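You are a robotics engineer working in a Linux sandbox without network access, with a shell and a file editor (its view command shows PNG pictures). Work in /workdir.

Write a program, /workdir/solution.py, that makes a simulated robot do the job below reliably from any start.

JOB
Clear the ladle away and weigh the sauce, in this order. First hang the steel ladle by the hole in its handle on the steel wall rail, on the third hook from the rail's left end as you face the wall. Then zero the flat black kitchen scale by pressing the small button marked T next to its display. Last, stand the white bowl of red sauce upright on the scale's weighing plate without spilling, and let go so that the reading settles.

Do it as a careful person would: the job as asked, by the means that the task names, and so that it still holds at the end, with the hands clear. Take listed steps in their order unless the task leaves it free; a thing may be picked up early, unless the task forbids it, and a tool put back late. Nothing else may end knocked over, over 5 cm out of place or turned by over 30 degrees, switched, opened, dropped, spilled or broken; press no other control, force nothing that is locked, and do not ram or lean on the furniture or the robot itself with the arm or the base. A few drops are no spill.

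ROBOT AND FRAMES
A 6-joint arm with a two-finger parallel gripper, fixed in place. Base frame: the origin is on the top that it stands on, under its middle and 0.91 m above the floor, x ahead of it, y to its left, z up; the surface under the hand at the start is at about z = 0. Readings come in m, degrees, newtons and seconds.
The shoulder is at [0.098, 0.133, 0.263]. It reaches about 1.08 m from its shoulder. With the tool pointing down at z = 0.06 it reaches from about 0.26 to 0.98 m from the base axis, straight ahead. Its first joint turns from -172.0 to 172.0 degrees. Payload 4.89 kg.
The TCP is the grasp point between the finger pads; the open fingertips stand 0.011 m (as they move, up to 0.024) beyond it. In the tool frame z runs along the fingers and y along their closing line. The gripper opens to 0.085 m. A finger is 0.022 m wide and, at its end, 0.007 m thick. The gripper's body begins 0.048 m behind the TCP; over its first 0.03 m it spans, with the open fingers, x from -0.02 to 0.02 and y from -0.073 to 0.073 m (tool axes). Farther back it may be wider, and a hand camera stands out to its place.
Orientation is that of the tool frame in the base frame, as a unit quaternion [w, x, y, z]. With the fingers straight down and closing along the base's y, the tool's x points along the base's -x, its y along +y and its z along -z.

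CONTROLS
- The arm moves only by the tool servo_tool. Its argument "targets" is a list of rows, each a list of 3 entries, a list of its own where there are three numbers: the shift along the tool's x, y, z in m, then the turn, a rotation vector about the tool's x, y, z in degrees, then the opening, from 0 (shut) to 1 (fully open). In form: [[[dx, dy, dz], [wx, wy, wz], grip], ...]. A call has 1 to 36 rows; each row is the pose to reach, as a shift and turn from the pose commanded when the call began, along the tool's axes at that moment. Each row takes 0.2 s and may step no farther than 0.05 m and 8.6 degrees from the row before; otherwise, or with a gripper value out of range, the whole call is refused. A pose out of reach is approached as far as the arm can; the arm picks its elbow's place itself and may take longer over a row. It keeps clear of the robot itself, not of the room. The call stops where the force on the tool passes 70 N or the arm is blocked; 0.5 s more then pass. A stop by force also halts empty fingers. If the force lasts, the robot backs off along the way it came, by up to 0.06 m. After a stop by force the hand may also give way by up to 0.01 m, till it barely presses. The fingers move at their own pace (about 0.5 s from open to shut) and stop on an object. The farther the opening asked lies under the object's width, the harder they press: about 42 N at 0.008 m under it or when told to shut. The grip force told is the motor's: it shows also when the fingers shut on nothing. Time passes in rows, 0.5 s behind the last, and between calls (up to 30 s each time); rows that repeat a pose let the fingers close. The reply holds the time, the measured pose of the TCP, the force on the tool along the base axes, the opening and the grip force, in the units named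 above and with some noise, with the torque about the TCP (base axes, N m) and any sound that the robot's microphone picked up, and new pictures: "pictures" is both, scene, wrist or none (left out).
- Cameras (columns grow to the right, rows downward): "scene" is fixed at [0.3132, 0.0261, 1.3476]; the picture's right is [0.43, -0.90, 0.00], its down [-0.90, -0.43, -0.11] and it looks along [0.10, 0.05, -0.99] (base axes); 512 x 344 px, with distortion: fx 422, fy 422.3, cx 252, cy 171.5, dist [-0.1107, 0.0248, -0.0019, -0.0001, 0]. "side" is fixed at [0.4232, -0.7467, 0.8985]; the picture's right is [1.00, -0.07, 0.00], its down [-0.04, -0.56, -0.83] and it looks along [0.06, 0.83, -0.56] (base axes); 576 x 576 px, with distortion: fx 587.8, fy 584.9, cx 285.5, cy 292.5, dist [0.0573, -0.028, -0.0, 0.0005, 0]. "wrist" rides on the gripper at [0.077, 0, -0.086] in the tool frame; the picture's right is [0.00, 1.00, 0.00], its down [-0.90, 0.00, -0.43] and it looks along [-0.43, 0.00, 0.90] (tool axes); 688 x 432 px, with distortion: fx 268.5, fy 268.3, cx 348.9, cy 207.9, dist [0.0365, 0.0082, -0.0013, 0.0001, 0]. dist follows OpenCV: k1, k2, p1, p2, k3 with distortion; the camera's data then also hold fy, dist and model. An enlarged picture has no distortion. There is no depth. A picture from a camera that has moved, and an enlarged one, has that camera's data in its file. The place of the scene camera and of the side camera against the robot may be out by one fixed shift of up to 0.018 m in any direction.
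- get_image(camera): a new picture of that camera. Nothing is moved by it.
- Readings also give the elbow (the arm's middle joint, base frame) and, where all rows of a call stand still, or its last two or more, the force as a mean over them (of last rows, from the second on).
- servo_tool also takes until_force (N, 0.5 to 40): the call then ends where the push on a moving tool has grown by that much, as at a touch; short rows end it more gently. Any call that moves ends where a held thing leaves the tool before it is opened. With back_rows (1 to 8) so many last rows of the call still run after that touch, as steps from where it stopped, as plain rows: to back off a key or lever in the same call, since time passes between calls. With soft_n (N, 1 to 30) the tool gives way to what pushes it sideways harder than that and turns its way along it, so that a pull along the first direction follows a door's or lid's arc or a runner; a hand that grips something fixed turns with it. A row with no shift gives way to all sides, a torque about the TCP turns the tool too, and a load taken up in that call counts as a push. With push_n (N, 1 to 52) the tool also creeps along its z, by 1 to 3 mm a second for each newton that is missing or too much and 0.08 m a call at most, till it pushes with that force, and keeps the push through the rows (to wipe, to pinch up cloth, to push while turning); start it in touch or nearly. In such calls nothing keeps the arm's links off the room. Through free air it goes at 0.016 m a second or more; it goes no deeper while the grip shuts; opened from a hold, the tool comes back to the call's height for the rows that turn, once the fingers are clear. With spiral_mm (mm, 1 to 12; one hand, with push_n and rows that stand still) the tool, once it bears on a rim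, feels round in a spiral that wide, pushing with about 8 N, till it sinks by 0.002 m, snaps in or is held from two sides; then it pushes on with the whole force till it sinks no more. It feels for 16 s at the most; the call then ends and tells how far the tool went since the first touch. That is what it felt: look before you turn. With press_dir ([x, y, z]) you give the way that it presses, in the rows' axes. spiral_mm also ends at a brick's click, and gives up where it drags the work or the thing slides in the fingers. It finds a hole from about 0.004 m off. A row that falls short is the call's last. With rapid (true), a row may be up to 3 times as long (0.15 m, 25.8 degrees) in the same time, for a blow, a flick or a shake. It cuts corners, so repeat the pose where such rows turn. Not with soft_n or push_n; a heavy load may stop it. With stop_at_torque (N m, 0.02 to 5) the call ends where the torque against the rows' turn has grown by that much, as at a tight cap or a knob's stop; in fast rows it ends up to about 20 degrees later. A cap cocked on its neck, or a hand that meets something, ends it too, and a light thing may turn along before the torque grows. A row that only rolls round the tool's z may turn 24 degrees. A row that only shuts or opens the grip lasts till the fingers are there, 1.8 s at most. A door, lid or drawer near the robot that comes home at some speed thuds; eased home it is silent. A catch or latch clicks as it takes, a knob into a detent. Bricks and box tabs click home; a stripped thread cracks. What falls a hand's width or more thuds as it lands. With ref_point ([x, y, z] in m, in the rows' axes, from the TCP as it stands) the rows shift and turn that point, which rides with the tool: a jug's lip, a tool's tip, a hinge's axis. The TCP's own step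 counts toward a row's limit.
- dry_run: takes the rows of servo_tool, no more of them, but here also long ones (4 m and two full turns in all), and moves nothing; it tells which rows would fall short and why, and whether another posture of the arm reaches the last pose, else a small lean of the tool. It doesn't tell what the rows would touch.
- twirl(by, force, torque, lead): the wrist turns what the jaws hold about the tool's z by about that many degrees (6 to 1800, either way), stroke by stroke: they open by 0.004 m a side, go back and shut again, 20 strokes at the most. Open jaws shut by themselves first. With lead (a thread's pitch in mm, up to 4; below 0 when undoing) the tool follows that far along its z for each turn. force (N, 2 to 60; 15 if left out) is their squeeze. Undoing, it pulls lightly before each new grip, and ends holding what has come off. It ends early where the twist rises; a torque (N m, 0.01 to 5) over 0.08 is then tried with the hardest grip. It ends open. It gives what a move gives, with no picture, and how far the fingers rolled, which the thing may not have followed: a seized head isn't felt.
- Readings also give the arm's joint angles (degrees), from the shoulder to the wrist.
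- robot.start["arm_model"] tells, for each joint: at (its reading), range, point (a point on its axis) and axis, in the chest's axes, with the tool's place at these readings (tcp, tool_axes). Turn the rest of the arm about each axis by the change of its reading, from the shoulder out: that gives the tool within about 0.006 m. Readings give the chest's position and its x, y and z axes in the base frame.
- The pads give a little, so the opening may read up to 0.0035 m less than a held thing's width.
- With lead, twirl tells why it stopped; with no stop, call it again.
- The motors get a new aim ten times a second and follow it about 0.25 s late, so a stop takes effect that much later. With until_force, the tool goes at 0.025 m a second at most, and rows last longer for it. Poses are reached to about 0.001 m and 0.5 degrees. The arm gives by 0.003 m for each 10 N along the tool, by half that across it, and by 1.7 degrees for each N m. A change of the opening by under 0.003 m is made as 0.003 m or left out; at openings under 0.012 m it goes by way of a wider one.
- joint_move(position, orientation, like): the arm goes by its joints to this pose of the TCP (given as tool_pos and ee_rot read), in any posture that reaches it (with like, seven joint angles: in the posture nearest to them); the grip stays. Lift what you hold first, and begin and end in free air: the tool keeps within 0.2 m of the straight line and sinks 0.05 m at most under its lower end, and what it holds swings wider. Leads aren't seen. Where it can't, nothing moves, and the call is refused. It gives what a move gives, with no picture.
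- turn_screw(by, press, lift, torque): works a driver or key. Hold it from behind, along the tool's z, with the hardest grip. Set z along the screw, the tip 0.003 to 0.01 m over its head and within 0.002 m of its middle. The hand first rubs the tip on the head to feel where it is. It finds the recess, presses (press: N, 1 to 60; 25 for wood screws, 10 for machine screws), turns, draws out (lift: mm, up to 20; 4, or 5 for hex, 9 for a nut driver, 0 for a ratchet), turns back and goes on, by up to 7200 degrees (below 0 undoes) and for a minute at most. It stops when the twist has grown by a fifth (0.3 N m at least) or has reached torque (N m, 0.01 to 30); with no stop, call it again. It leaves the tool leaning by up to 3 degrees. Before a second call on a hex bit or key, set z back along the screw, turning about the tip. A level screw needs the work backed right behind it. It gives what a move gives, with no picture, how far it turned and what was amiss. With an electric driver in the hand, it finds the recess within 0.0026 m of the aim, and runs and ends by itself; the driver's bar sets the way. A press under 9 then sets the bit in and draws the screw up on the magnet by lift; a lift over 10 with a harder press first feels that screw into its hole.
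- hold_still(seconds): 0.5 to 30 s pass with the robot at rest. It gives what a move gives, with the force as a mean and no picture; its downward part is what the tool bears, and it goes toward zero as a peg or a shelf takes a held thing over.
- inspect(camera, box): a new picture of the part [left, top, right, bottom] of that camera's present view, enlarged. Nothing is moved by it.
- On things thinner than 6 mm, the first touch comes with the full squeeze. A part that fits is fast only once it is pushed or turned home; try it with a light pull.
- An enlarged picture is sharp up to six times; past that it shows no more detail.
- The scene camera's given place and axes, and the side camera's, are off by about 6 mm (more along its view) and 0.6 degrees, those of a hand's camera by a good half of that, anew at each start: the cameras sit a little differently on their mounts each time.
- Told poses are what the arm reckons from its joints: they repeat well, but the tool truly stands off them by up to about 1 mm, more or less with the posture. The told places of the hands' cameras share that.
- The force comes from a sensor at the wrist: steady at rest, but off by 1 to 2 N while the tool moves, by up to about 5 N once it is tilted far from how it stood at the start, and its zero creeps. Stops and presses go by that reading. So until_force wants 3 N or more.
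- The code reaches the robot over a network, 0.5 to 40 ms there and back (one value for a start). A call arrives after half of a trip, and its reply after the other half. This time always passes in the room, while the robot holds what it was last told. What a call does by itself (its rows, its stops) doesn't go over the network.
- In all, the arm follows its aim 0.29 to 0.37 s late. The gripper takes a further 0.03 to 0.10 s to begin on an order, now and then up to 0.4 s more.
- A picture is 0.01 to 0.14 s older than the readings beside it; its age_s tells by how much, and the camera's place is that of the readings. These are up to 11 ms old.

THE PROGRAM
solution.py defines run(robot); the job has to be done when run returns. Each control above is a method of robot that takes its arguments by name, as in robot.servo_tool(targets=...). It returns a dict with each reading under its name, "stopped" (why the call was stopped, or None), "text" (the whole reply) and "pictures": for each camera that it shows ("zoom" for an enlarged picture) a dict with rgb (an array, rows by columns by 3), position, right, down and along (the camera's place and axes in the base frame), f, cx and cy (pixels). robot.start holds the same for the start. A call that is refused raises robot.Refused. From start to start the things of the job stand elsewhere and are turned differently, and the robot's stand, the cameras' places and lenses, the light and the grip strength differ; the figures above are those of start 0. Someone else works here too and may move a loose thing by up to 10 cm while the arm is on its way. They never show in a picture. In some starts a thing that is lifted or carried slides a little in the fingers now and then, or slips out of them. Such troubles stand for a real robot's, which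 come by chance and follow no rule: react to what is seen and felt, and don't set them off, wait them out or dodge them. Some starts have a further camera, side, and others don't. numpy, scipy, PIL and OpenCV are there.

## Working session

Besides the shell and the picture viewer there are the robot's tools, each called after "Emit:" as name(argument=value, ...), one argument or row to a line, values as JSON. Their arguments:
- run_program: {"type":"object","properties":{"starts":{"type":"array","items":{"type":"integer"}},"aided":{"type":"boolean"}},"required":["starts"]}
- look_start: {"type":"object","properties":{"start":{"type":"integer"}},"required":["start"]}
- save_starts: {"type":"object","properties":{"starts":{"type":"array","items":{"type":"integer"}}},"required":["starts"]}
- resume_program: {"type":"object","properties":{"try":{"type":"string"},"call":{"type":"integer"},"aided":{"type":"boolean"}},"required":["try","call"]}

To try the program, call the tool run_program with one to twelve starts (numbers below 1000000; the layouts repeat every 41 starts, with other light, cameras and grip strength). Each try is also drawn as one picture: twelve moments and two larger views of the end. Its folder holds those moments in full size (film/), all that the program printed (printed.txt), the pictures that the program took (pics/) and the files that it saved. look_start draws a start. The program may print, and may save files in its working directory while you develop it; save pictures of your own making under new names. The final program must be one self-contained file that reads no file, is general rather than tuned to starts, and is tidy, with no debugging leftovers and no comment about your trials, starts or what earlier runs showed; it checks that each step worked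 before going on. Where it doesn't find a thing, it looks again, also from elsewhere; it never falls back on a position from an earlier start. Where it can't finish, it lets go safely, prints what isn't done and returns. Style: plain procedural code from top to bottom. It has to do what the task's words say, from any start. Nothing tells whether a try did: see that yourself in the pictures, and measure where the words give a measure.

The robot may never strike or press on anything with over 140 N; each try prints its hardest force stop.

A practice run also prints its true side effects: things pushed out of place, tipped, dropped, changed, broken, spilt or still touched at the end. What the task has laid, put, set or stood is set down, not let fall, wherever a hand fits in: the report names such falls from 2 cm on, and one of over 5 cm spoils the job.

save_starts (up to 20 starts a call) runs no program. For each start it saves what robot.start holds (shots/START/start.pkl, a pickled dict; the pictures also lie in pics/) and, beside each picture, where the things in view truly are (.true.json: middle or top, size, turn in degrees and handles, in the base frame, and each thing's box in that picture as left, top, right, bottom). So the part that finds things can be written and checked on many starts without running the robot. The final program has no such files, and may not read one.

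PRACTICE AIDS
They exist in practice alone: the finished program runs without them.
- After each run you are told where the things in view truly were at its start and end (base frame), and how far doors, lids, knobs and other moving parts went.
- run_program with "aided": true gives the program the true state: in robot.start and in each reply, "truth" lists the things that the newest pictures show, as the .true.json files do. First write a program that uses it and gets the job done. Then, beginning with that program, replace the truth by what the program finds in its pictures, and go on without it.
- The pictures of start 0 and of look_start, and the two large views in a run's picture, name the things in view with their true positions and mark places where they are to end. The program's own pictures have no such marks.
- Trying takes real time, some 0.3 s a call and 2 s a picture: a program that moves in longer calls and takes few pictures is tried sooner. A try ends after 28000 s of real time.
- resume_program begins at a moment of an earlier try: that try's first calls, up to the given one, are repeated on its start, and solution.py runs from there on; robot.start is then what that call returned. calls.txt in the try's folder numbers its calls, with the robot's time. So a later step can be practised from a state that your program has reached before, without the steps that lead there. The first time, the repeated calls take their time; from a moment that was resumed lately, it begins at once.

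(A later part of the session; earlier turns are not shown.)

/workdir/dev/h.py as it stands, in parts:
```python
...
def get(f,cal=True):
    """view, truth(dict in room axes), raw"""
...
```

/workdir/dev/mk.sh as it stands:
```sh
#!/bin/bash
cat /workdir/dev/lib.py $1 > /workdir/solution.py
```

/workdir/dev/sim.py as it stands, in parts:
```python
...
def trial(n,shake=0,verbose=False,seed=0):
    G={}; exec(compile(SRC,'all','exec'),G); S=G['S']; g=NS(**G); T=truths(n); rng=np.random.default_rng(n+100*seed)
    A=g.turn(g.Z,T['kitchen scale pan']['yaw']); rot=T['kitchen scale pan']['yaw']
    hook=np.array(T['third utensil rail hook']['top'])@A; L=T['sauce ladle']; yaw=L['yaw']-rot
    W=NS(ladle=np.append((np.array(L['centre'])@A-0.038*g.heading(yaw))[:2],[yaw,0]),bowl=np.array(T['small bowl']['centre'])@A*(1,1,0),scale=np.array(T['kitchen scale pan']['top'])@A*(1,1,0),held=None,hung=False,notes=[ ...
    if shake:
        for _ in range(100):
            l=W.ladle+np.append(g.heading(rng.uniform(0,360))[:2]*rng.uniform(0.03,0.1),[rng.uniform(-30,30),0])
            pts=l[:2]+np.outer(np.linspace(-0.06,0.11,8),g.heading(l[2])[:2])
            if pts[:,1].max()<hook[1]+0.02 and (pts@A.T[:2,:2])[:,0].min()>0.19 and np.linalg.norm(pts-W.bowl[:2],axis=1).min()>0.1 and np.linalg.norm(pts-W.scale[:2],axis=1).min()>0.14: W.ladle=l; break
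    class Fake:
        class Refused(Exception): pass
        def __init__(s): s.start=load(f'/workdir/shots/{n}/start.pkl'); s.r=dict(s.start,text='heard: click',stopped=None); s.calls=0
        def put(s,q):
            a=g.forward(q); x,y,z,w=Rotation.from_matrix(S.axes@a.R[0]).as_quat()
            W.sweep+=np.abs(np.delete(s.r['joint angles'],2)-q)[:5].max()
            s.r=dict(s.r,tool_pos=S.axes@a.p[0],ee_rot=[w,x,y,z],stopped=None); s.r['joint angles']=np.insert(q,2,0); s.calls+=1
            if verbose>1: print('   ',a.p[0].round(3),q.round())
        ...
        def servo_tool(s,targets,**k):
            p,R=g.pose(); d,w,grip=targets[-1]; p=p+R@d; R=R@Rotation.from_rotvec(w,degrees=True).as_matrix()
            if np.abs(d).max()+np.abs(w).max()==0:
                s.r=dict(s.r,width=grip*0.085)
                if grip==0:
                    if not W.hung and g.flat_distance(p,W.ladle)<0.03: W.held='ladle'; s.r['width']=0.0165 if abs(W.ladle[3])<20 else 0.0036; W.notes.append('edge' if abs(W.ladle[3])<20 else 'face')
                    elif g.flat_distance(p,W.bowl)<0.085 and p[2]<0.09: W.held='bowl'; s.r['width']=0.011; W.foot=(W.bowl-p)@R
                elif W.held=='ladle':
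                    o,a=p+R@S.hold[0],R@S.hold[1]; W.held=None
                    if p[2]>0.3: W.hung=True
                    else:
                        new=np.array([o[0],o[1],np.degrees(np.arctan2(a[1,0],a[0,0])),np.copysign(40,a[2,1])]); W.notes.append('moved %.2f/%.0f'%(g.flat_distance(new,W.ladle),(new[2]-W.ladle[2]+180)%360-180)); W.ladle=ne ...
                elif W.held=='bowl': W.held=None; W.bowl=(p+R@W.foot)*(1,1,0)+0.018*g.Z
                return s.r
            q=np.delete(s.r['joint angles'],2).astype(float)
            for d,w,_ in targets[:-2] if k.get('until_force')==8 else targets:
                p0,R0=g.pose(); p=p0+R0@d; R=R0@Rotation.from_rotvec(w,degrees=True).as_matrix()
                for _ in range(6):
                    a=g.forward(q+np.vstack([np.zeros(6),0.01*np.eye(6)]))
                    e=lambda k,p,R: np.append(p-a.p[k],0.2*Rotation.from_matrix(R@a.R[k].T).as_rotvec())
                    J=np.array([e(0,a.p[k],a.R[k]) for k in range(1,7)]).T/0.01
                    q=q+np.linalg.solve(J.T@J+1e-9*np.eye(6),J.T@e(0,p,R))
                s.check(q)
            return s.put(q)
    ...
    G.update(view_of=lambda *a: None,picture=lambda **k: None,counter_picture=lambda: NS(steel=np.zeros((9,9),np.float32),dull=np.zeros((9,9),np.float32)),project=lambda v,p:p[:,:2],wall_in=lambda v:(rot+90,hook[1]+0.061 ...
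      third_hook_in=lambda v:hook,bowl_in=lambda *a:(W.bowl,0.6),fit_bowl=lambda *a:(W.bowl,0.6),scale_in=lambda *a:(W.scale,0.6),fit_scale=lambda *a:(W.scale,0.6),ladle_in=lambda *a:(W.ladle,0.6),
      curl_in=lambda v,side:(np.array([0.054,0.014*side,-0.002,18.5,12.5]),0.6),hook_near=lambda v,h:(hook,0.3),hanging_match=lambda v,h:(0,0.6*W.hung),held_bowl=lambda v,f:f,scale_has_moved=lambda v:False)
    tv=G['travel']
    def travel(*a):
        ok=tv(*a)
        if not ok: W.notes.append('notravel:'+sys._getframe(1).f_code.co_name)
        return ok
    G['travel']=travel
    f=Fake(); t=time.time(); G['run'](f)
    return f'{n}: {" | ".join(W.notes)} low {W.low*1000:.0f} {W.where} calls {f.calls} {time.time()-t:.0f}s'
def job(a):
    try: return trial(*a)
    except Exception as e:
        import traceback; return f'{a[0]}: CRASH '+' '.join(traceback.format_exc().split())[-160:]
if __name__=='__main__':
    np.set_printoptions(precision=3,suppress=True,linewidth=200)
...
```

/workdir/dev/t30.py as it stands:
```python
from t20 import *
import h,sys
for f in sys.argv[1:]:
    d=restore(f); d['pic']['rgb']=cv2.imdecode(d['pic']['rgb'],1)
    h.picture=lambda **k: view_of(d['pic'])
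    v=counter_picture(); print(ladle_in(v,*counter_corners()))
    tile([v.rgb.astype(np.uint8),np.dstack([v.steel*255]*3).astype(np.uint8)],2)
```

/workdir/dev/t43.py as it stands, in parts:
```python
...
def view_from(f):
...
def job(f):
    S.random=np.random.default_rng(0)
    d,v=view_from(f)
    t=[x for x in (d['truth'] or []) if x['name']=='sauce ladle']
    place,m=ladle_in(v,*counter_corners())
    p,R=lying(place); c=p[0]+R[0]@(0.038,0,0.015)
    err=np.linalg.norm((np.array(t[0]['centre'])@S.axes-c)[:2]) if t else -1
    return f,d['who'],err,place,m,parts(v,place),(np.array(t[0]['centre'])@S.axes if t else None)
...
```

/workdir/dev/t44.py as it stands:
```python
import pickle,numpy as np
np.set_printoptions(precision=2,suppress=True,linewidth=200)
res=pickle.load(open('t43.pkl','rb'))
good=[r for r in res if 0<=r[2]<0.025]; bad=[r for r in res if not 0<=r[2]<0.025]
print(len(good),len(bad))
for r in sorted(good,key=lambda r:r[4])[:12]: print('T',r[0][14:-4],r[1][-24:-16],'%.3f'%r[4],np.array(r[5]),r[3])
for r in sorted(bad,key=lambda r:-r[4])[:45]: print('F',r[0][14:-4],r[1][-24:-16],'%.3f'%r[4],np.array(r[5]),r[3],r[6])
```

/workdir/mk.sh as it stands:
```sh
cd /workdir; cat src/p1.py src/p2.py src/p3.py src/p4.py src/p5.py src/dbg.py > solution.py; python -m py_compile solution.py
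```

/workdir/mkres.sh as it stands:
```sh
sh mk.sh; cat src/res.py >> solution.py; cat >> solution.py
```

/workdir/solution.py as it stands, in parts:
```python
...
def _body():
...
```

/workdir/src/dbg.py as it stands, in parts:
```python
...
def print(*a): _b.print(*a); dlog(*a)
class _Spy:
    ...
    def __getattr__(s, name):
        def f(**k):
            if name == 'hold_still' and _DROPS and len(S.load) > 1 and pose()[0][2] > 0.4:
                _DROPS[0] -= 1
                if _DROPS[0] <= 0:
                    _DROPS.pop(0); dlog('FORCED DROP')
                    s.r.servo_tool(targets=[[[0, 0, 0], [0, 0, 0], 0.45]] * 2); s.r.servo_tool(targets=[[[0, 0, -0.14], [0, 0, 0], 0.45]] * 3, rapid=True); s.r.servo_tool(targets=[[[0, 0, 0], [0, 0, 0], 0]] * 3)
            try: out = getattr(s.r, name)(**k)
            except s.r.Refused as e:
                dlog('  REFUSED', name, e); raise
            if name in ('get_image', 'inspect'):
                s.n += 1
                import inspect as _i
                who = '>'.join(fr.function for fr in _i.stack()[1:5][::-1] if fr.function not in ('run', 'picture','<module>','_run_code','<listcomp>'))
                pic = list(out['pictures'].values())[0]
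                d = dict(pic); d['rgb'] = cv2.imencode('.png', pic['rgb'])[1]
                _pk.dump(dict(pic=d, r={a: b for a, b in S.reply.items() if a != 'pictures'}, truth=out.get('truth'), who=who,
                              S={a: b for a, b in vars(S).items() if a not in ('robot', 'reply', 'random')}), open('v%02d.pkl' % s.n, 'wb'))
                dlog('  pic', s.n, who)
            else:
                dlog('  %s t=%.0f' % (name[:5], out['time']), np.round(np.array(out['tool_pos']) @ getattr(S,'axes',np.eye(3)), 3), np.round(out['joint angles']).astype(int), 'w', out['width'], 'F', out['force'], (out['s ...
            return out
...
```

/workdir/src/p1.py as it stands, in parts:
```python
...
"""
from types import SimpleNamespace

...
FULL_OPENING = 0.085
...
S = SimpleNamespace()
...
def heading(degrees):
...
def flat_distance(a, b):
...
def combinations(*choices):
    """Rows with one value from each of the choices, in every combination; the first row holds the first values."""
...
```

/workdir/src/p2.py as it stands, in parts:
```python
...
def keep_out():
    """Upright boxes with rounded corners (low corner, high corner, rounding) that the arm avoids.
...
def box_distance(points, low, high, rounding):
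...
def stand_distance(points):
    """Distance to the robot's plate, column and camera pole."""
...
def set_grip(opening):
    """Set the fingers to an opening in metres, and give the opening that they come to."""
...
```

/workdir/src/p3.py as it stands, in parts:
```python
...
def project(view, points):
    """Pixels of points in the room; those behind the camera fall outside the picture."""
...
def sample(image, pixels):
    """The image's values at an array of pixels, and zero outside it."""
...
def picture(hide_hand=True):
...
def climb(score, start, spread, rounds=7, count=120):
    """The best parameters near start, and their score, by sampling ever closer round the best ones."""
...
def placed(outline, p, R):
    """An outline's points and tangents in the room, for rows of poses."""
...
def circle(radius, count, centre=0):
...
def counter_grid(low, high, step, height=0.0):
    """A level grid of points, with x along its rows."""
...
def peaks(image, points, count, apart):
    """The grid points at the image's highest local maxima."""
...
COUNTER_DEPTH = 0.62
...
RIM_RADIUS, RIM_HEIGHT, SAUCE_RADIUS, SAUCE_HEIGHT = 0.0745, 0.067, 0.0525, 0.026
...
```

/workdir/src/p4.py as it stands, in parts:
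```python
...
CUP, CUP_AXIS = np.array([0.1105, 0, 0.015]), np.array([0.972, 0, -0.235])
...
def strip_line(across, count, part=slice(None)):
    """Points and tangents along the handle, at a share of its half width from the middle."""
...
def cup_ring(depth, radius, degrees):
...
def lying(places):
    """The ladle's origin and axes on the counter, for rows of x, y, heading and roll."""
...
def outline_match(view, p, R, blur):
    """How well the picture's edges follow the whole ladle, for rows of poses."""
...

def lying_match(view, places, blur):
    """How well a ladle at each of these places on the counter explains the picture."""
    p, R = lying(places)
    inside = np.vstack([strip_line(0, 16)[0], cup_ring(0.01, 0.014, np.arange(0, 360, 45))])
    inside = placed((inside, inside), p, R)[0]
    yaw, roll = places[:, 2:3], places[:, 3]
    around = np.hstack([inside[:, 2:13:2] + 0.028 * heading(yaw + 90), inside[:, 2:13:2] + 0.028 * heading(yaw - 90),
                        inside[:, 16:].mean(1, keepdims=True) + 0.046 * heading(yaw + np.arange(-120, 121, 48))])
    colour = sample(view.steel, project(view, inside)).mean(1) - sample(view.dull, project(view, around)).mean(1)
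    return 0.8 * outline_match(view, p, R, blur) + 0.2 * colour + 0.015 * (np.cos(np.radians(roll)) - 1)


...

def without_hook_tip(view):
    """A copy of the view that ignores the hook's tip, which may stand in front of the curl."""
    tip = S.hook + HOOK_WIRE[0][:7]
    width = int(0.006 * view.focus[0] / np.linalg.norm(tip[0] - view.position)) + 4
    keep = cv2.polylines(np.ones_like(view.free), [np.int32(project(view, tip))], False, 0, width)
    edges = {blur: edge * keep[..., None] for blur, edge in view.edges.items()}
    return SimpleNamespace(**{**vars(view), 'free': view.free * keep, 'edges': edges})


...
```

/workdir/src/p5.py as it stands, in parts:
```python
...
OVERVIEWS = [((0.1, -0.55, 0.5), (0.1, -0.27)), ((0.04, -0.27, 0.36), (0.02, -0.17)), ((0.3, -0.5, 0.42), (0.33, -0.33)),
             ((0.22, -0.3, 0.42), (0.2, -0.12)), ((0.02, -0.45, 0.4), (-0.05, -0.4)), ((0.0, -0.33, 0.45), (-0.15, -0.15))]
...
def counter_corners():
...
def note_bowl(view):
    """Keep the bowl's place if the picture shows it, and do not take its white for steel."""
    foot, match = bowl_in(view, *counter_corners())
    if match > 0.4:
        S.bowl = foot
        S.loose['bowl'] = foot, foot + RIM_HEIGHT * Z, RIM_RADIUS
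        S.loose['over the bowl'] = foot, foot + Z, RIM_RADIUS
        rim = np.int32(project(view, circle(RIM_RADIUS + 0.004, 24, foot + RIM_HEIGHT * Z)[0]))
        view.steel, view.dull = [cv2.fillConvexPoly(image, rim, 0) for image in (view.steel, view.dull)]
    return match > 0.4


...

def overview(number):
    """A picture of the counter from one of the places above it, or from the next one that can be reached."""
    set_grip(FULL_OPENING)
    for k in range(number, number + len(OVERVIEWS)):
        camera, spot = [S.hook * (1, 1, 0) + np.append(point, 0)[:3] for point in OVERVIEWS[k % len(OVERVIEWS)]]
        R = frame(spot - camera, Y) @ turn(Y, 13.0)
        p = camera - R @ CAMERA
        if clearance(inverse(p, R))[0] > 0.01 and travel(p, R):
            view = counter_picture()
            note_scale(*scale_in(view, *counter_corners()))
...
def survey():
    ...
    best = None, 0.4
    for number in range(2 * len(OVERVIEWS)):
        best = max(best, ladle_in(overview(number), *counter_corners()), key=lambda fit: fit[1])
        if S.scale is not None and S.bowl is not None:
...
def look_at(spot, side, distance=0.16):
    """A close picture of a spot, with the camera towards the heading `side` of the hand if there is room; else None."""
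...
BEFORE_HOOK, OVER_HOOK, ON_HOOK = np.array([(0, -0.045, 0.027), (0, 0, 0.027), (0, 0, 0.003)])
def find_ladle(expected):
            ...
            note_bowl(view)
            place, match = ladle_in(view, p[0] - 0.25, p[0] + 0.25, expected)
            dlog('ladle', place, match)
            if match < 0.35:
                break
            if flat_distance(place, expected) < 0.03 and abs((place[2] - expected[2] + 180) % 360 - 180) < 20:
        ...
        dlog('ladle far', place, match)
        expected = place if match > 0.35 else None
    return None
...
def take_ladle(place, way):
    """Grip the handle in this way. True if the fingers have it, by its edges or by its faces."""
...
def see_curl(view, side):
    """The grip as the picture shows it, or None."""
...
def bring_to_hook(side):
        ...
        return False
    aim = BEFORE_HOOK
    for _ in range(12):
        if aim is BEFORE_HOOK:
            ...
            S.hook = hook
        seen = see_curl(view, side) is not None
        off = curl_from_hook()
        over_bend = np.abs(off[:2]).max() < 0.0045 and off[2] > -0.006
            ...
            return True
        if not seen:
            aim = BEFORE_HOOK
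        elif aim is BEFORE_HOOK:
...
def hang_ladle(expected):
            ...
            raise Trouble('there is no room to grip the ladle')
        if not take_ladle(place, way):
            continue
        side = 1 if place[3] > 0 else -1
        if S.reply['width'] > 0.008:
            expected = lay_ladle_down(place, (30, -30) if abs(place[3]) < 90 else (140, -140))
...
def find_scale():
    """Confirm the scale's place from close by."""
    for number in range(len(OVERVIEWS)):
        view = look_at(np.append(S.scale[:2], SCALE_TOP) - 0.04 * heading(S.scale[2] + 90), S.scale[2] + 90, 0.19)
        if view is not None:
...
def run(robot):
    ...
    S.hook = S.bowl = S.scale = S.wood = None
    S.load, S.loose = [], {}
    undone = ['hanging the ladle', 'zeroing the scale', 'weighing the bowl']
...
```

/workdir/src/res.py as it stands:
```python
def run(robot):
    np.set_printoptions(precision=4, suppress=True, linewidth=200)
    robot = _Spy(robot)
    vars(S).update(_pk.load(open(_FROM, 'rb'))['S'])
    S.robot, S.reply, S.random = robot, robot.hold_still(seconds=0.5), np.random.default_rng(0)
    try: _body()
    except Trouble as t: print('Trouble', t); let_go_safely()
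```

View /workdir/dev/a.png

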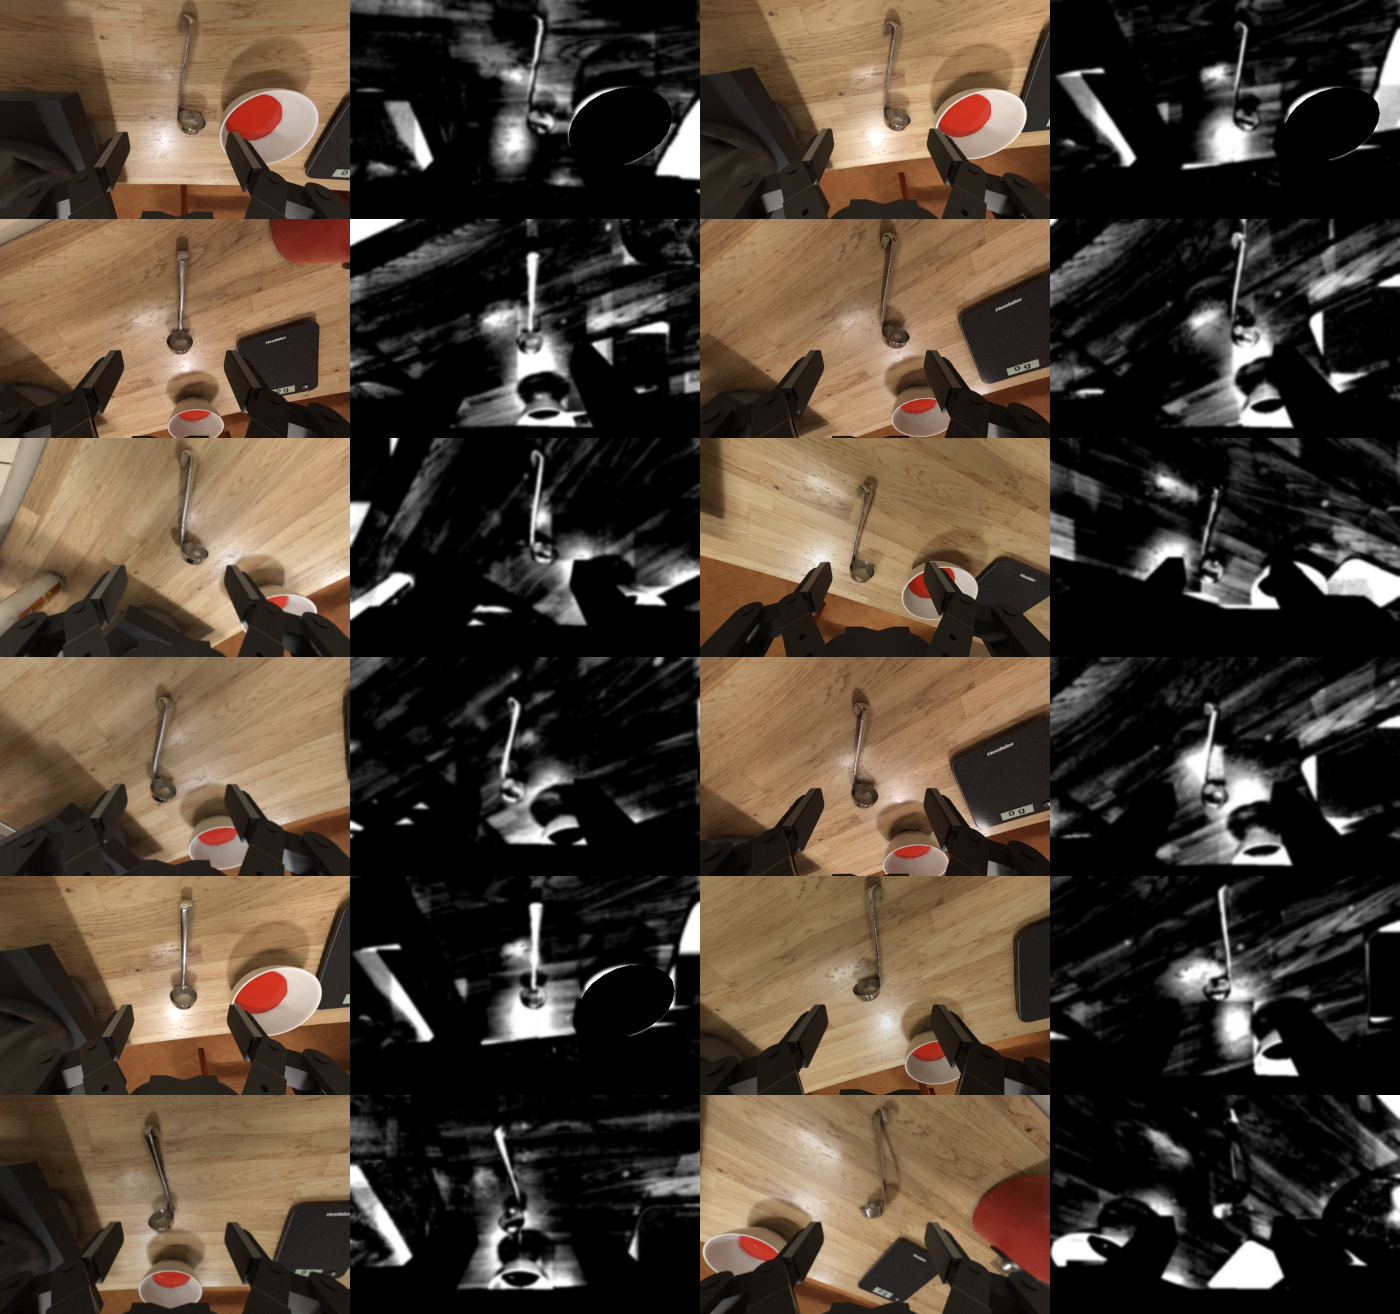

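```bash
cd /workdir; cp src/p4.py src/p4.bak; cp src/p5.py src/p5.bak; python - <<'E'
s=open('src/p4.py').read()
a=s.index('def lying_match'); b=s.index('def without_hook_tip')
s=s[:a]+'''def open_counter(points):
    """How far points are from the counter's ends and from the things that stand on it."""
    things = [box for name, box in keep_out().items() if name in ('wall', 'blender', 'mixer', 'bowl', 'scale')]
    return np.min([box_distance(points, *box) for box in things]
                  + [stand_distance(points), points[..., 0] - 0.05, points[..., 1] - S.wall + COUNTER_DEPTH], 0)


def lying_match(view, places, blur):
    """How well a ladle at each of these places on the counter explains the picture."""
    p, R = lying(places)
    inside = np.vstack([strip_line(0, 16)[0], cup_ring(0.01, 0.014, np.arange(0, 360, 45))])
    inside = placed((inside, inside), p, R)[0]
    yaw, roll = places[:, 2:3], places[:, 3]
    around = np.hstack([inside[:, 2:13:2] + 0.028 * heading(yaw + 90), inside[:, 2:13:2] + 0.028 * heading(yaw - 90),
                        inside[:, 16:].mean(1, keepdims=True) + 0.046 * heading(yaw + np.arange(-120, 121, 48))])
    colour = sample(view.steel, project(view, inside)).mean(1) - sample(view.dull, project(view, around)).mean(1)
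    crowded = np.mean(open_counter(inside[:, 2::3] * (1, 1, 0.3)) < 0.004, 1)
    return 0.8 * outline_match(view, p, R, blur) + 0.2 * colour - 0.25 * crowded + 0.015 * (np.cos(np.radians(roll)) - 1)


def cup_spots(view):
    """Spots on the open counter where edges run in all directions, as they do round the cup and in its reflections."""
    grid = counter_grid(*counter_corners(), 0.003, 0.028)
    sight = (grid - view.position) / (0.028 - view.position[2])
    in_the_open = np.min([open_counter(grid + rise * sight) for rise in (-0.013, 0.032, 0.065)], 0) > 0.004
    edges = sample(view.edges[0.7], project(view, grid)) * in_the_open[..., None]
    busy = cv2.GaussianBlur(np.linalg.norm(edges, axis=2), (0, 0), 5) - np.linalg.norm(cv2.GaussianBlur(edges, (0, 0), 5), axis=2)
    return peaks(busy, grid, 10, 9)


def ladle_in(view, expected=None):
    """The ladle's x, y, heading and roll that fit the picture best, and how well they fit."""
    def score(blur):
        return lambda places: lying_match(view, places, blur)

    rolls = 0, -55, 55, -115, 115, 180
    turned = combinations(0, 0, np.arange(0, 360, 3.0), rolls)
    turned[:, :2] = -(lying(turned)[1] @ (CUP + 0.008 * CUP_AXIS))[:, :2]
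    guesses = []
    for cup in cup_spots(view):
        places = turned + [cup[0], cup[1], 0, 0]
        scores = lying_match(view, places, 3).reshape(-1, len(rolls))
        guesses.append((scores.max(), places.reshape(-1, len(rolls), 4)[scores.argmax(0), range(len(rolls))]))
    guesses = [place for _, places in sorted(guesses, key=lambda guess: -guess[0])[:3] for place in places]
    guesses += [] if expected is None else [np.append(expected[:3], roll) for roll in rolls]
    rough = sorted([climb(score(3), guess, (0.008, 0.008, 4, 12), 5, 80) for guess in guesses], key=lambda fit: -fit[1])
    fine = [climb(score(0.7), place, (0.003, 0.003, 1.5, 8)) for place, _ in rough[:5]]
    place, match = max(fine, key=lambda fit: fit[1], default=(np.zeros(4), 0))
    return np.append(place[:2], (place[2:] + 180) % 360 - 180), match


'''+s[b:]
open('src/p4.py','w').write(s)
s=open('src/p5.py').read()
s=s.replace('''        rim = np.int32(project(view, circle(RIM_RADIUS + 0.004, 24, foot + RIM_HEIGHT * Z)[0]))
        view.steel, view.dull = [cv2.fillConvexPoly(image, rim, 0) for image in (view.steel, view.dull)]
''','').replace("Keep the bowl's place if the picture shows it, and do not take its white for steel.","Keep the bowl's place if the picture shows it.")
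s=s.replace("ladle_in(overview(number), *counter_corners())","ladle_in(overview(number))").replace("ladle_in(view, p[0] - 0.25, p[0] + 0.25, expected)","ladle_in(view, expected)")
open('src/p5.py','w').write(s)
E
cd dev; sed -i 's/ladle_in(v,\*counter_corners())/ladle_in(v)/' t43.py t30.py; time OMP_NUM_THREADS=1 python t43.py; python t44.py
```

```text
162
145 17
T 031_start25/v54 overview 0.308 [0.31 0.34 0.33] [  0.42   0.16 -56.73  92.94]
T 031_start25/v46 overview 0.313 [0.32 0.34 0.34] [  0.42   0.16 -56.81  94.51]
T 025_start25/v11 >look_at 0.332 [0.54 0.19 0.24] [   0.47    0.32 -175.81 -107.81]
T 028_start16/v38 >look_at 0.338 [0.22 0.44 0.45] [   0.53    0.37 -165.6    53.46]
T 031_start25/v50 overview 0.342 [0.4  0.36 0.31] [  0.42   0.17 -55.79 126.28]
T 031_start25/v43 overview 0.342 [0.4  0.38 0.27] [  0.42   0.17 -55.57 132.46]
T 031_start25/v44 overview 0.356 [0.35 0.41 0.34] [  0.43   0.16 -58.59  88.48]
T 031_start25/v52 >look_at 0.365 [0.39 0.42 0.33] [  0.43   0.16 -58.93 125.57]
T 028_start16/v39 overview 0.400 [0.49 0.3  0.4 ] [   0.53    0.37 -167.77   42.72]
T 031_start25/v38 overview 0.404 [0.45 0.39 0.39] [  0.51   0.22 -55.63 -80.09]
T 031_start25/v11 >look_at 0.422 [0.46 0.53 0.23] [   0.34    0.19  -72.76 -100.97]
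T 031_start25/v42 >look_at 0.430 [0.55 0.38 0.37] [  0.43   0.16 -58.42 126.84]
F 031_start25/v56 overview 0.393 [0.54 0.35 0.17] [  0.06   0.32 -62.08  47.68] [0.44 0.12 0.02]
F 031_start25/v48 overview 0.383 [0.56 0.3  0.3 ] [  0.09   0.27 -59.95 167.73] [0.44 0.12 0.02]
F 026_start4/v20 >look_at 0.350 [0.49 0.06 0.58] [  0.45   0.1   52.87 -48.21] [0.48 0.1  0.03]
F 031_start25/v07 >look_at 0.342 [0.23 0.24 0.85] [  0.24  -0.1   54.44 -88.36] [0.35 0.14 0.03]
F 031_start25/v45 overview 0.333 [0.47 0.3  0.19] [  0.29  -0.09 -19.46 102.67] [0.44 0.12 0.02]
F 025_start12/v05 >look_at 0.332 [0.45 0.15 0.48] [   0.3     0.14 -107.18   88.76] [0.32 0.13 0.03]
F 031_start25/v53 overview 0.326 [0.46 0.28 0.2 ] [  0.29  -0.09 -19.85 103.87] [0.44 0.12 0.02]
F 031_start25/v40 >look_at 0.322 [0.57 0.11 0.24] [  0.55   0.15 129.31 -86.58] [0.55 0.19 0.03]
F 031_start25/v08 >look_at 0.316 [0.22 0.22 0.84] [  0.22  -0.19  75.22 132.82] [0.35 0.14 0.03]
F 031_start25/v51 overview 0.297 [0.29 0.3  0.47] [  0.6    0.05 179.73 174.26] [0.44 0.12 0.02]
F 028_start15/v10 >look_at 0.283 [0.22 0.44 0.21] [  0.11   0.3  -40.29  78.56] [0.6  0.1  0.02]
F 031_start25/v55 overview 0.280 [0.45 0.09 0.29] [  0.34  -0.26 174.    59.76] [0.44 0.12 0.02]
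F 031_start25/v47 overview 0.279 [0.31 0.18 0.48] [  0.23  -0.17  49.58 107.71] [0.44 0.12 0.02]
F 028_start14/v14 >look_at 0.267 [0.58 0.01 0.19] [   0.47    0.31  -64.14 -179.35] [0.52 0.28 0.03]
F 031_start25/v37 >look_at 0.253 [0.26 0.19 0.45] [   0.41   -0.19  108.31 -112.51] [0.55 0.19 0.03]
F 031_start25/v36 >look_at 0.248 [0.22 0.22 0.49] [  0.4   -0.23  20.02 151.41] [0.55 0.19 0.03]
F 031_start25/v49 >look_at 0.229 [0.34 0.14 0.17] [  0.22   0.29 178.26 -40.33] [0.44 0.12 0.02]
real	2m30.883s
user	4m40.111s
sys	0m6.824s
```

```bash
cd /workdir/dev; cat > t46.py <<'E'
from t43 import *
import types
HARD='025_start12/v05 028_start16/v05 026_start4/v04 026_start4/v05 027_start6/v05 027_start13/v19 027_start6/v19 027_start6/v20 026_start4/v19 026_start4/v20 028_start16/v04 025_start1/v05 025_start25/v11 025_start25/v12 028_start16/v38 028_start16/v39 028_start15/v11'.split()+['031_start25/v%02d'%k for k in (11,30,31,32,38,40,41,42,43,44,45,46,50,51,52,53,54)]
def fit(view,P):
    def score(blur): return lambda places: lying_match(view, places, blur)
    view.edges[6]=cv2.GaussianBlur(view.edges[3],(0,0),5.2)*P.get('gain',1.5)
    rolls=P['rolls']
    turned = combinations(0, 0, np.arange(0, 360, 3.0), rolls)
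    turned[:, :2] = -(lying(turned)[1] @ (CUP + 0.008 * CUP_AXIS))[:, :2]
    guesses = []
    for cup in cup_spots(view):
        places = turned + [cup[0], cup[1], 0, 0]
        scores = lying_match(view, places, P['b0']).reshape(-1, len(rolls))
        guesses.append((scores.max(), places.reshape(-1, len(rolls), 4)[scores.argmax(0), range(len(rolls))]))
    guesses = [place for _, places in sorted(guesses, key=lambda guess: -guess[0])[:P['cups']] for place in places]
    for blur,spread,rounds,count,keep in P['stages']:
        fits=sorted([climb(score(blur), g, spread, rounds,count) for g in guesses], key=lambda fit: -fit[1]); guesses=[f[0] for f in fits[:keep]]
    return fits[0]
R6=(0,-55,55,-115,115,180); R8=(0,-45,45,-90,90,-130,130,180)
PS=[dict(rolls=R6,b0=3,cups=3,stages=[(3,(0.008,0.008,4,12),5,80,5),(0.7,(0.003,0.003,1.5,8),7,120,1)]),
    dict(rolls=R6,b0=6,cups=3,stages=[(6,(0.008,0.008,4,12),3,80,10),(3,(0.004,0.004,2,12),4,80,5),(0.7,(0.003,0.003,1.5,8),7,120,1)]),
    dict(rolls=R8,b0=6,cups=3,stages=[(6,(0.008,0.008,4,8),3,80,12),(1.5,(0.004,0.004,2,10),4,80,5),(0.7,(0.002,0.002,1,8),7,120,1)]),
    dict(rolls=R8,b0=3,cups=4,stages=[(3,(0.01,0.01,4,8),4,120,10),(0.7,(0.003,0.003,1.5,8),7,120,1)]),
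]
def job2(f):
    d,v=view_from(f'/workdir/runs/{f}.pkl'); t=np.array([x for x in d['truth'] if x['name']=='sauce ladle'][0]['centre'])@S.axes; out=[]
    for P in PS:
        S.random=np.random.default_rng(1); t0=time.time(); place,m=fit(v,P); p,R=lying(place); c=p[0]+R[0]@(0.038,0,0.015)
        out.append((m*(1 if flat_distance(c,t)<0.02 else -1),(place[3]+180)%360-180,time.time()-t0))
    return out
if __name__=='__main__':
    from multiprocessing import Pool
    with Pool(2) as Pl: res=np.array(Pl.map(job2,HARD))
    for f,r in zip(HARD,res):
        if np.ptp(r[:,0])>0.03 or r[:,0].min()<0: print(f,' '.join('%6.2f/%4.0f'%(a,b) for a,b,_ in r))
    print(np.maximum(res[...,0],0).mean(0),res[...,2].mean(0))
E
time OMP_NUM_THREADS=1 python t46.py
```

```text
025_start12/v05  -0.33/  88   0.47/ -62   0.47/ -62   0.47/ -61
028_start16/v05  -0.29/   8  -0.30/-143   0.54/ -62   0.54/ -62
026_start4/v20  -0.35/  -1   0.57/ -67   0.57/ -68   0.57/ -68
031_start25/v40  -0.32/ -86   0.53/ -69   0.53/ -69   0.53/ -69
031_start25/v41  -0.18/ -72  -0.18/ -22  -0.19/ -50  -0.20/ 178
031_start25/v43   0.34/ 132  -0.32/ -93  -0.32/  68   0.34/ 132
031_start25/v45  -0.33/ 103  -0.33/ 103  -0.33/ 103  -0.33/ 103
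031_start25/v46   0.31/  94  -0.29/ -13  -0.29/ -13   0.31/  95
031_start25/v50   0.34/ 126  -0.32/-110  -0.32/-110   0.34/ 126
031_start25/v51  -0.30/ 174  -0.30/ 173  -0.30/ 174  -0.30/ 174
031_start25/v53  -0.33/ 104  -0.33/ 104  -0.33/ 106  -0.33/ 107
[0.3512 0.3687 0.3848 0.4146] [1.2807 1.3245 1.5727 2.1109]
real	2m7.058s
user	3m42.819s
sys	0m1.475s
```

```bash
cd /workdir; python - <<'E'
s=open('src/p4.py').read()
s=s.replace("rolls = 0, -55, 55, -115, 115, 180","rolls = 0, -45, 45, -90, 90, -130, 130, 180")
s=s.replace("key=lambda guess: -guess[0])[:3] for place","key=lambda guess: -guess[0])[:4] for place")
s=s.replace("climb(score(3), guess, (0.008, 0.008, 4, 12), 5, 80) for guess","climb(score(3), guess, (0.01, 0.01, 4, 8), 4) for guess")
s=s.replace("for place, _ in rough[:5]]","for place, _ in rough[:10]]")
open('src/p4.py','w').write(s)
s=open('src/p5.py').read()
s=s.replace('''def overview(number):
    """A picture of the counter from one of the places above it, or from the next one that can be reached."""
    set_grip(FULL_OPENING)
    for k in range(number, number + len(OVERVIEWS)):
        camera, spot = [S.hook * (1, 1, 0) + np.append(point, 0)[:3] for point in OVERVIEWS[k % len(OVERVIEWS)]]
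''','''def overview():
    """A picture of the counter from the next of the places above it that can be reached."""
    set_grip(FULL_OPENING)
    for _ in OVERVIEWS:
        camera, spot = [S.hook * (1, 1, 0) + np.append(point, 0)[:3] for point in next(S.overviews)]
''')
s=s.replace('''    for number in range(2 * len(OVERVIEWS)):
        best = max(best, ladle_in(overview(number)),''','''    for _ in range(2 * len(OVERVIEWS)):
        best = max(best, ladle_in(overview()),''')
s=s.replace('''    for number in range(2 * len(OVERVIEWS)):
        for _ in range(0 if expected is None else 3):''','''    for enough in np.linspace(0.38, 0.28, 2 * len(OVERVIEWS)):
        for _ in range(0 if expected is None else 3):''')
s=s.replace('''            if match < 0.35:
                break''','''            if match < enough:
                break''')
s=s.replace("expected = place if match > 0.35 else None","expected = place if match > enough - 0.04 else None")
s=s.replace("ladle_in(overview(number))","ladle_in(overview())")
s=s.replace("    for number in range(len(OVERVIEWS)):\n        view = look_at(np","    for _ in OVERVIEWS:\n        view = look_at(np")
s=s.replace("    for number in range(2 * len(OVERVIEWS)):\n        before","    for _ in range(2 * len(OVERVIEWS)):\n        before")
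s=s.replace("overview(number)","overview()")
s=s.replace('''        if not take_ladle(place, way):
            continue
''','''        if not take_ladle(place, way):
            expected = None
            continue
''')
s=s.replace('''    aim = BEFORE_HOOK
    for _ in range(12):''','''    aim, seen = BEFORE_HOOK, True
    for _ in range(12):''')
s=s.replace('''        seen = see_curl(view, side) is not None
''','''        seen_before, seen = seen, see_curl(view, side) is not None
''')
s=s.replace('''        if not seen:
            aim = BEFORE_HOOK''','''        if not seen and not seen_before:
            break
        if not seen:
            aim = BEFORE_HOOK''')
s=s.replace("S.load, S.loose = [], {}","S.load, S.loose, S.overviews = [], {}, cycle(OVERVIEWS)")
open('src/p5.py','w').write(s)
s=open('src/p1.py').read()
s=s.replace("from types import","from itertools import cycle\nfrom types import")
open('src/p1.py','w').write(s)
s=open('src/dbg.py').read()
s=s.replace("('robot', 'reply', 'random')","('robot', 'reply', 'random', 'overviews')")
open('src/dbg.py','w').write(s)
s=open('src/res.py').read()
s=s.replace("    try: _body()","    S.overviews = cycle(OVERVIEWS)\n    try: _body()")
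open('src/res.py','w').write(s)
s=open('dev/sim.py').read()
s=s.replace('''    G['travel']=travel
''','''    G['travel']=travel
    rk=G['rake_ladle']
    def rake(p):
        ok=rk(p); W.notes.append('rake %s'%ok)
        if ok: W.ladle=W.ladle-(0,0.065,0,0)
        return ok
    G['rake_ladle']=rake
''').replace("pts[:,1].max()<hook[1]+0.02 and (pts@A.T[:2,:2])[:,0].min()>0.19","pts[:,1].max()<hook[1]+0.028 and g.stand_distance(np.insert(pts,2,0.01,1)@A.T@S0).min()>0.03 and pts[:,1].min()>hook[1]-0.53").replace("    if shake:\n","    S0=S.axes=np.eye(3)\n    if shake:\n").replace("rng.uniform(0.03,0.1)","rng.uniform(0.08,0.1)").replace("g.flat_distance(p,W.ladle)<0.03","g.flat_distance(p,W.ladle)<0.06")
open('dev/sim.py','w').write(s)
E
grep -n "number" src/p5.py; cd dev; time OMP_NUM_THREADS=1 python sim.py 1 | cut -c1-200 | grep -v "^[0-9]*: edge | moved [-0-9./]* | face | Done low [1-9]"
```

```text
0: edge | moved 0.04/12 | face | press 38/1/5 | Done low 5 cupboard/wrist bring_to_hook<hang_ladle calls 44 9s
2: edge | moved 0.04/-4 | face | press 17/1/1 | Done low 14 bracket/elbow find_hook<run calls 48 9s
3: edge | moved 0.01/-9 | face | press 31/1/5 | Done low 17 rail/hand bring_to_hook<hang_ladle calls 47 11s
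4: edge | moved 0.02/10 | face | press 20/1/5 | Done low 17 rail/hand bring_to_hook<hang_ladle calls 46 10s
6: edge | moved 0.00/0 | face | press 21/1/5 | Done low 5 cupboard/wrist bring_to_hook<hang_ladle calls 39 7s
10: edge | moved 0.04/-57 | face | press 38/1/5 | Done low 5 cupboard/wrist bring_to_hook<hang_ladle calls 42 7s
11: edge | moved 0.00/0 | face | press 25/1/7 | Done low 17 rail/hand bring_to_hook<hang_ladle calls 37 6s
14: edge | moved 0.00/-0 | face | press 38/-1/6 | Done low 17 rail/hand bring_to_hook<hang_ladle calls 47 9s
19: edge | moved 0.04/10 | face | press 19/1/5 | Done low 17 rail/hand bring_to_hook<hang_ladle calls 43 9s
20: edge | moved 0.01/27 | face | press 23/1/7 | Done low 17 rail/hand bring_to_hook<hang_ladle calls 36 6s
21: edge | moved 0.00/0 | face | press 44/-1/2 | Done low 5 cupboard/wrist bring_to_hook<hang_ladle calls 41 7s
24: edge | moved 0.00/0 | face | press 38/1/5 | Done low 17 rail/hand bring_to_hook<hang_ladle calls 37 6s
25: edge | moved 0.02/-113 | face | press 44/-1/2 | Done low 3 bracket/elbow bring_to_hook<hang_ladle calls 47 7s
26: edge | moved 0.02/-30 | face | press 24/-1/6 | Done low 3 bracket/elbow bring_to_hook<hang_ladle calls 49 13s
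27: edge | moved 0.12/25 | face | press 17/1/5 | Done low 5 cupboard/wrist bring_to_hook<hang_ladle calls 45 10s
28: edge | moved 0.10/-44 | face | press 17/1/1 | Done low 3 bracket/elbow bring_to_hook<hang_ladle calls 45 8s
31: edge | moved 0.00/0 | face | press 44/-1/2 | Done low -11 cupboard/hand find_hook<run calls 43 8s
33: edge | moved 0.00/0 | face | press 25/1/5 | Done low 8 shelf/forearm face_forward<find_hook calls 58 16s
34: edge | moved 0.10/6 | face | press 19/1/3 | Done low 12 cupboard/hand find_hook<run calls 44 8s
35: edge | moved 0.00/0 | face | press 22/1/5 | Done low 17 rail/hand bring_to_hook<hang_ladle calls 36 7s
38: edge | moved 0.00/0 | face | press 15/1/5 | Done low 5 cupboard/wrist bring_to_hook<hang_ladle calls 39 7s
39: edge | moved 0.04/-8 | face | press 19/1/5 | Done low 17 rail/hand bring_to_hook<hang_ladle calls 43 8s
40: edge | moved 0.10/-5 | face | press 26/1/5 | Done low 17 rail/hand bring_to_hook<hang_ladle calls 50 10s
real	3m5.407s
user	5m48.141s
sys	0m7.439s
```

```bash
cd /workdir; sh mk.sh; python -c "import ast;ast.parse(open('solution.py').read())"; cat ls.sh
```

```text
for f in runs/$1*/log.txt; do echo "== $f $(grep -c '^  pic' $f) pics, $(grep -c '^grip room' $f) grips, $(grep -c '^route' $f) routes"; grep "^  \(servo\|joint\).*\(stopped\|limit\|blocked\|short\)\|REFUSED" $f | grep -v "changed by as much" | cut -c1-170; done
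```

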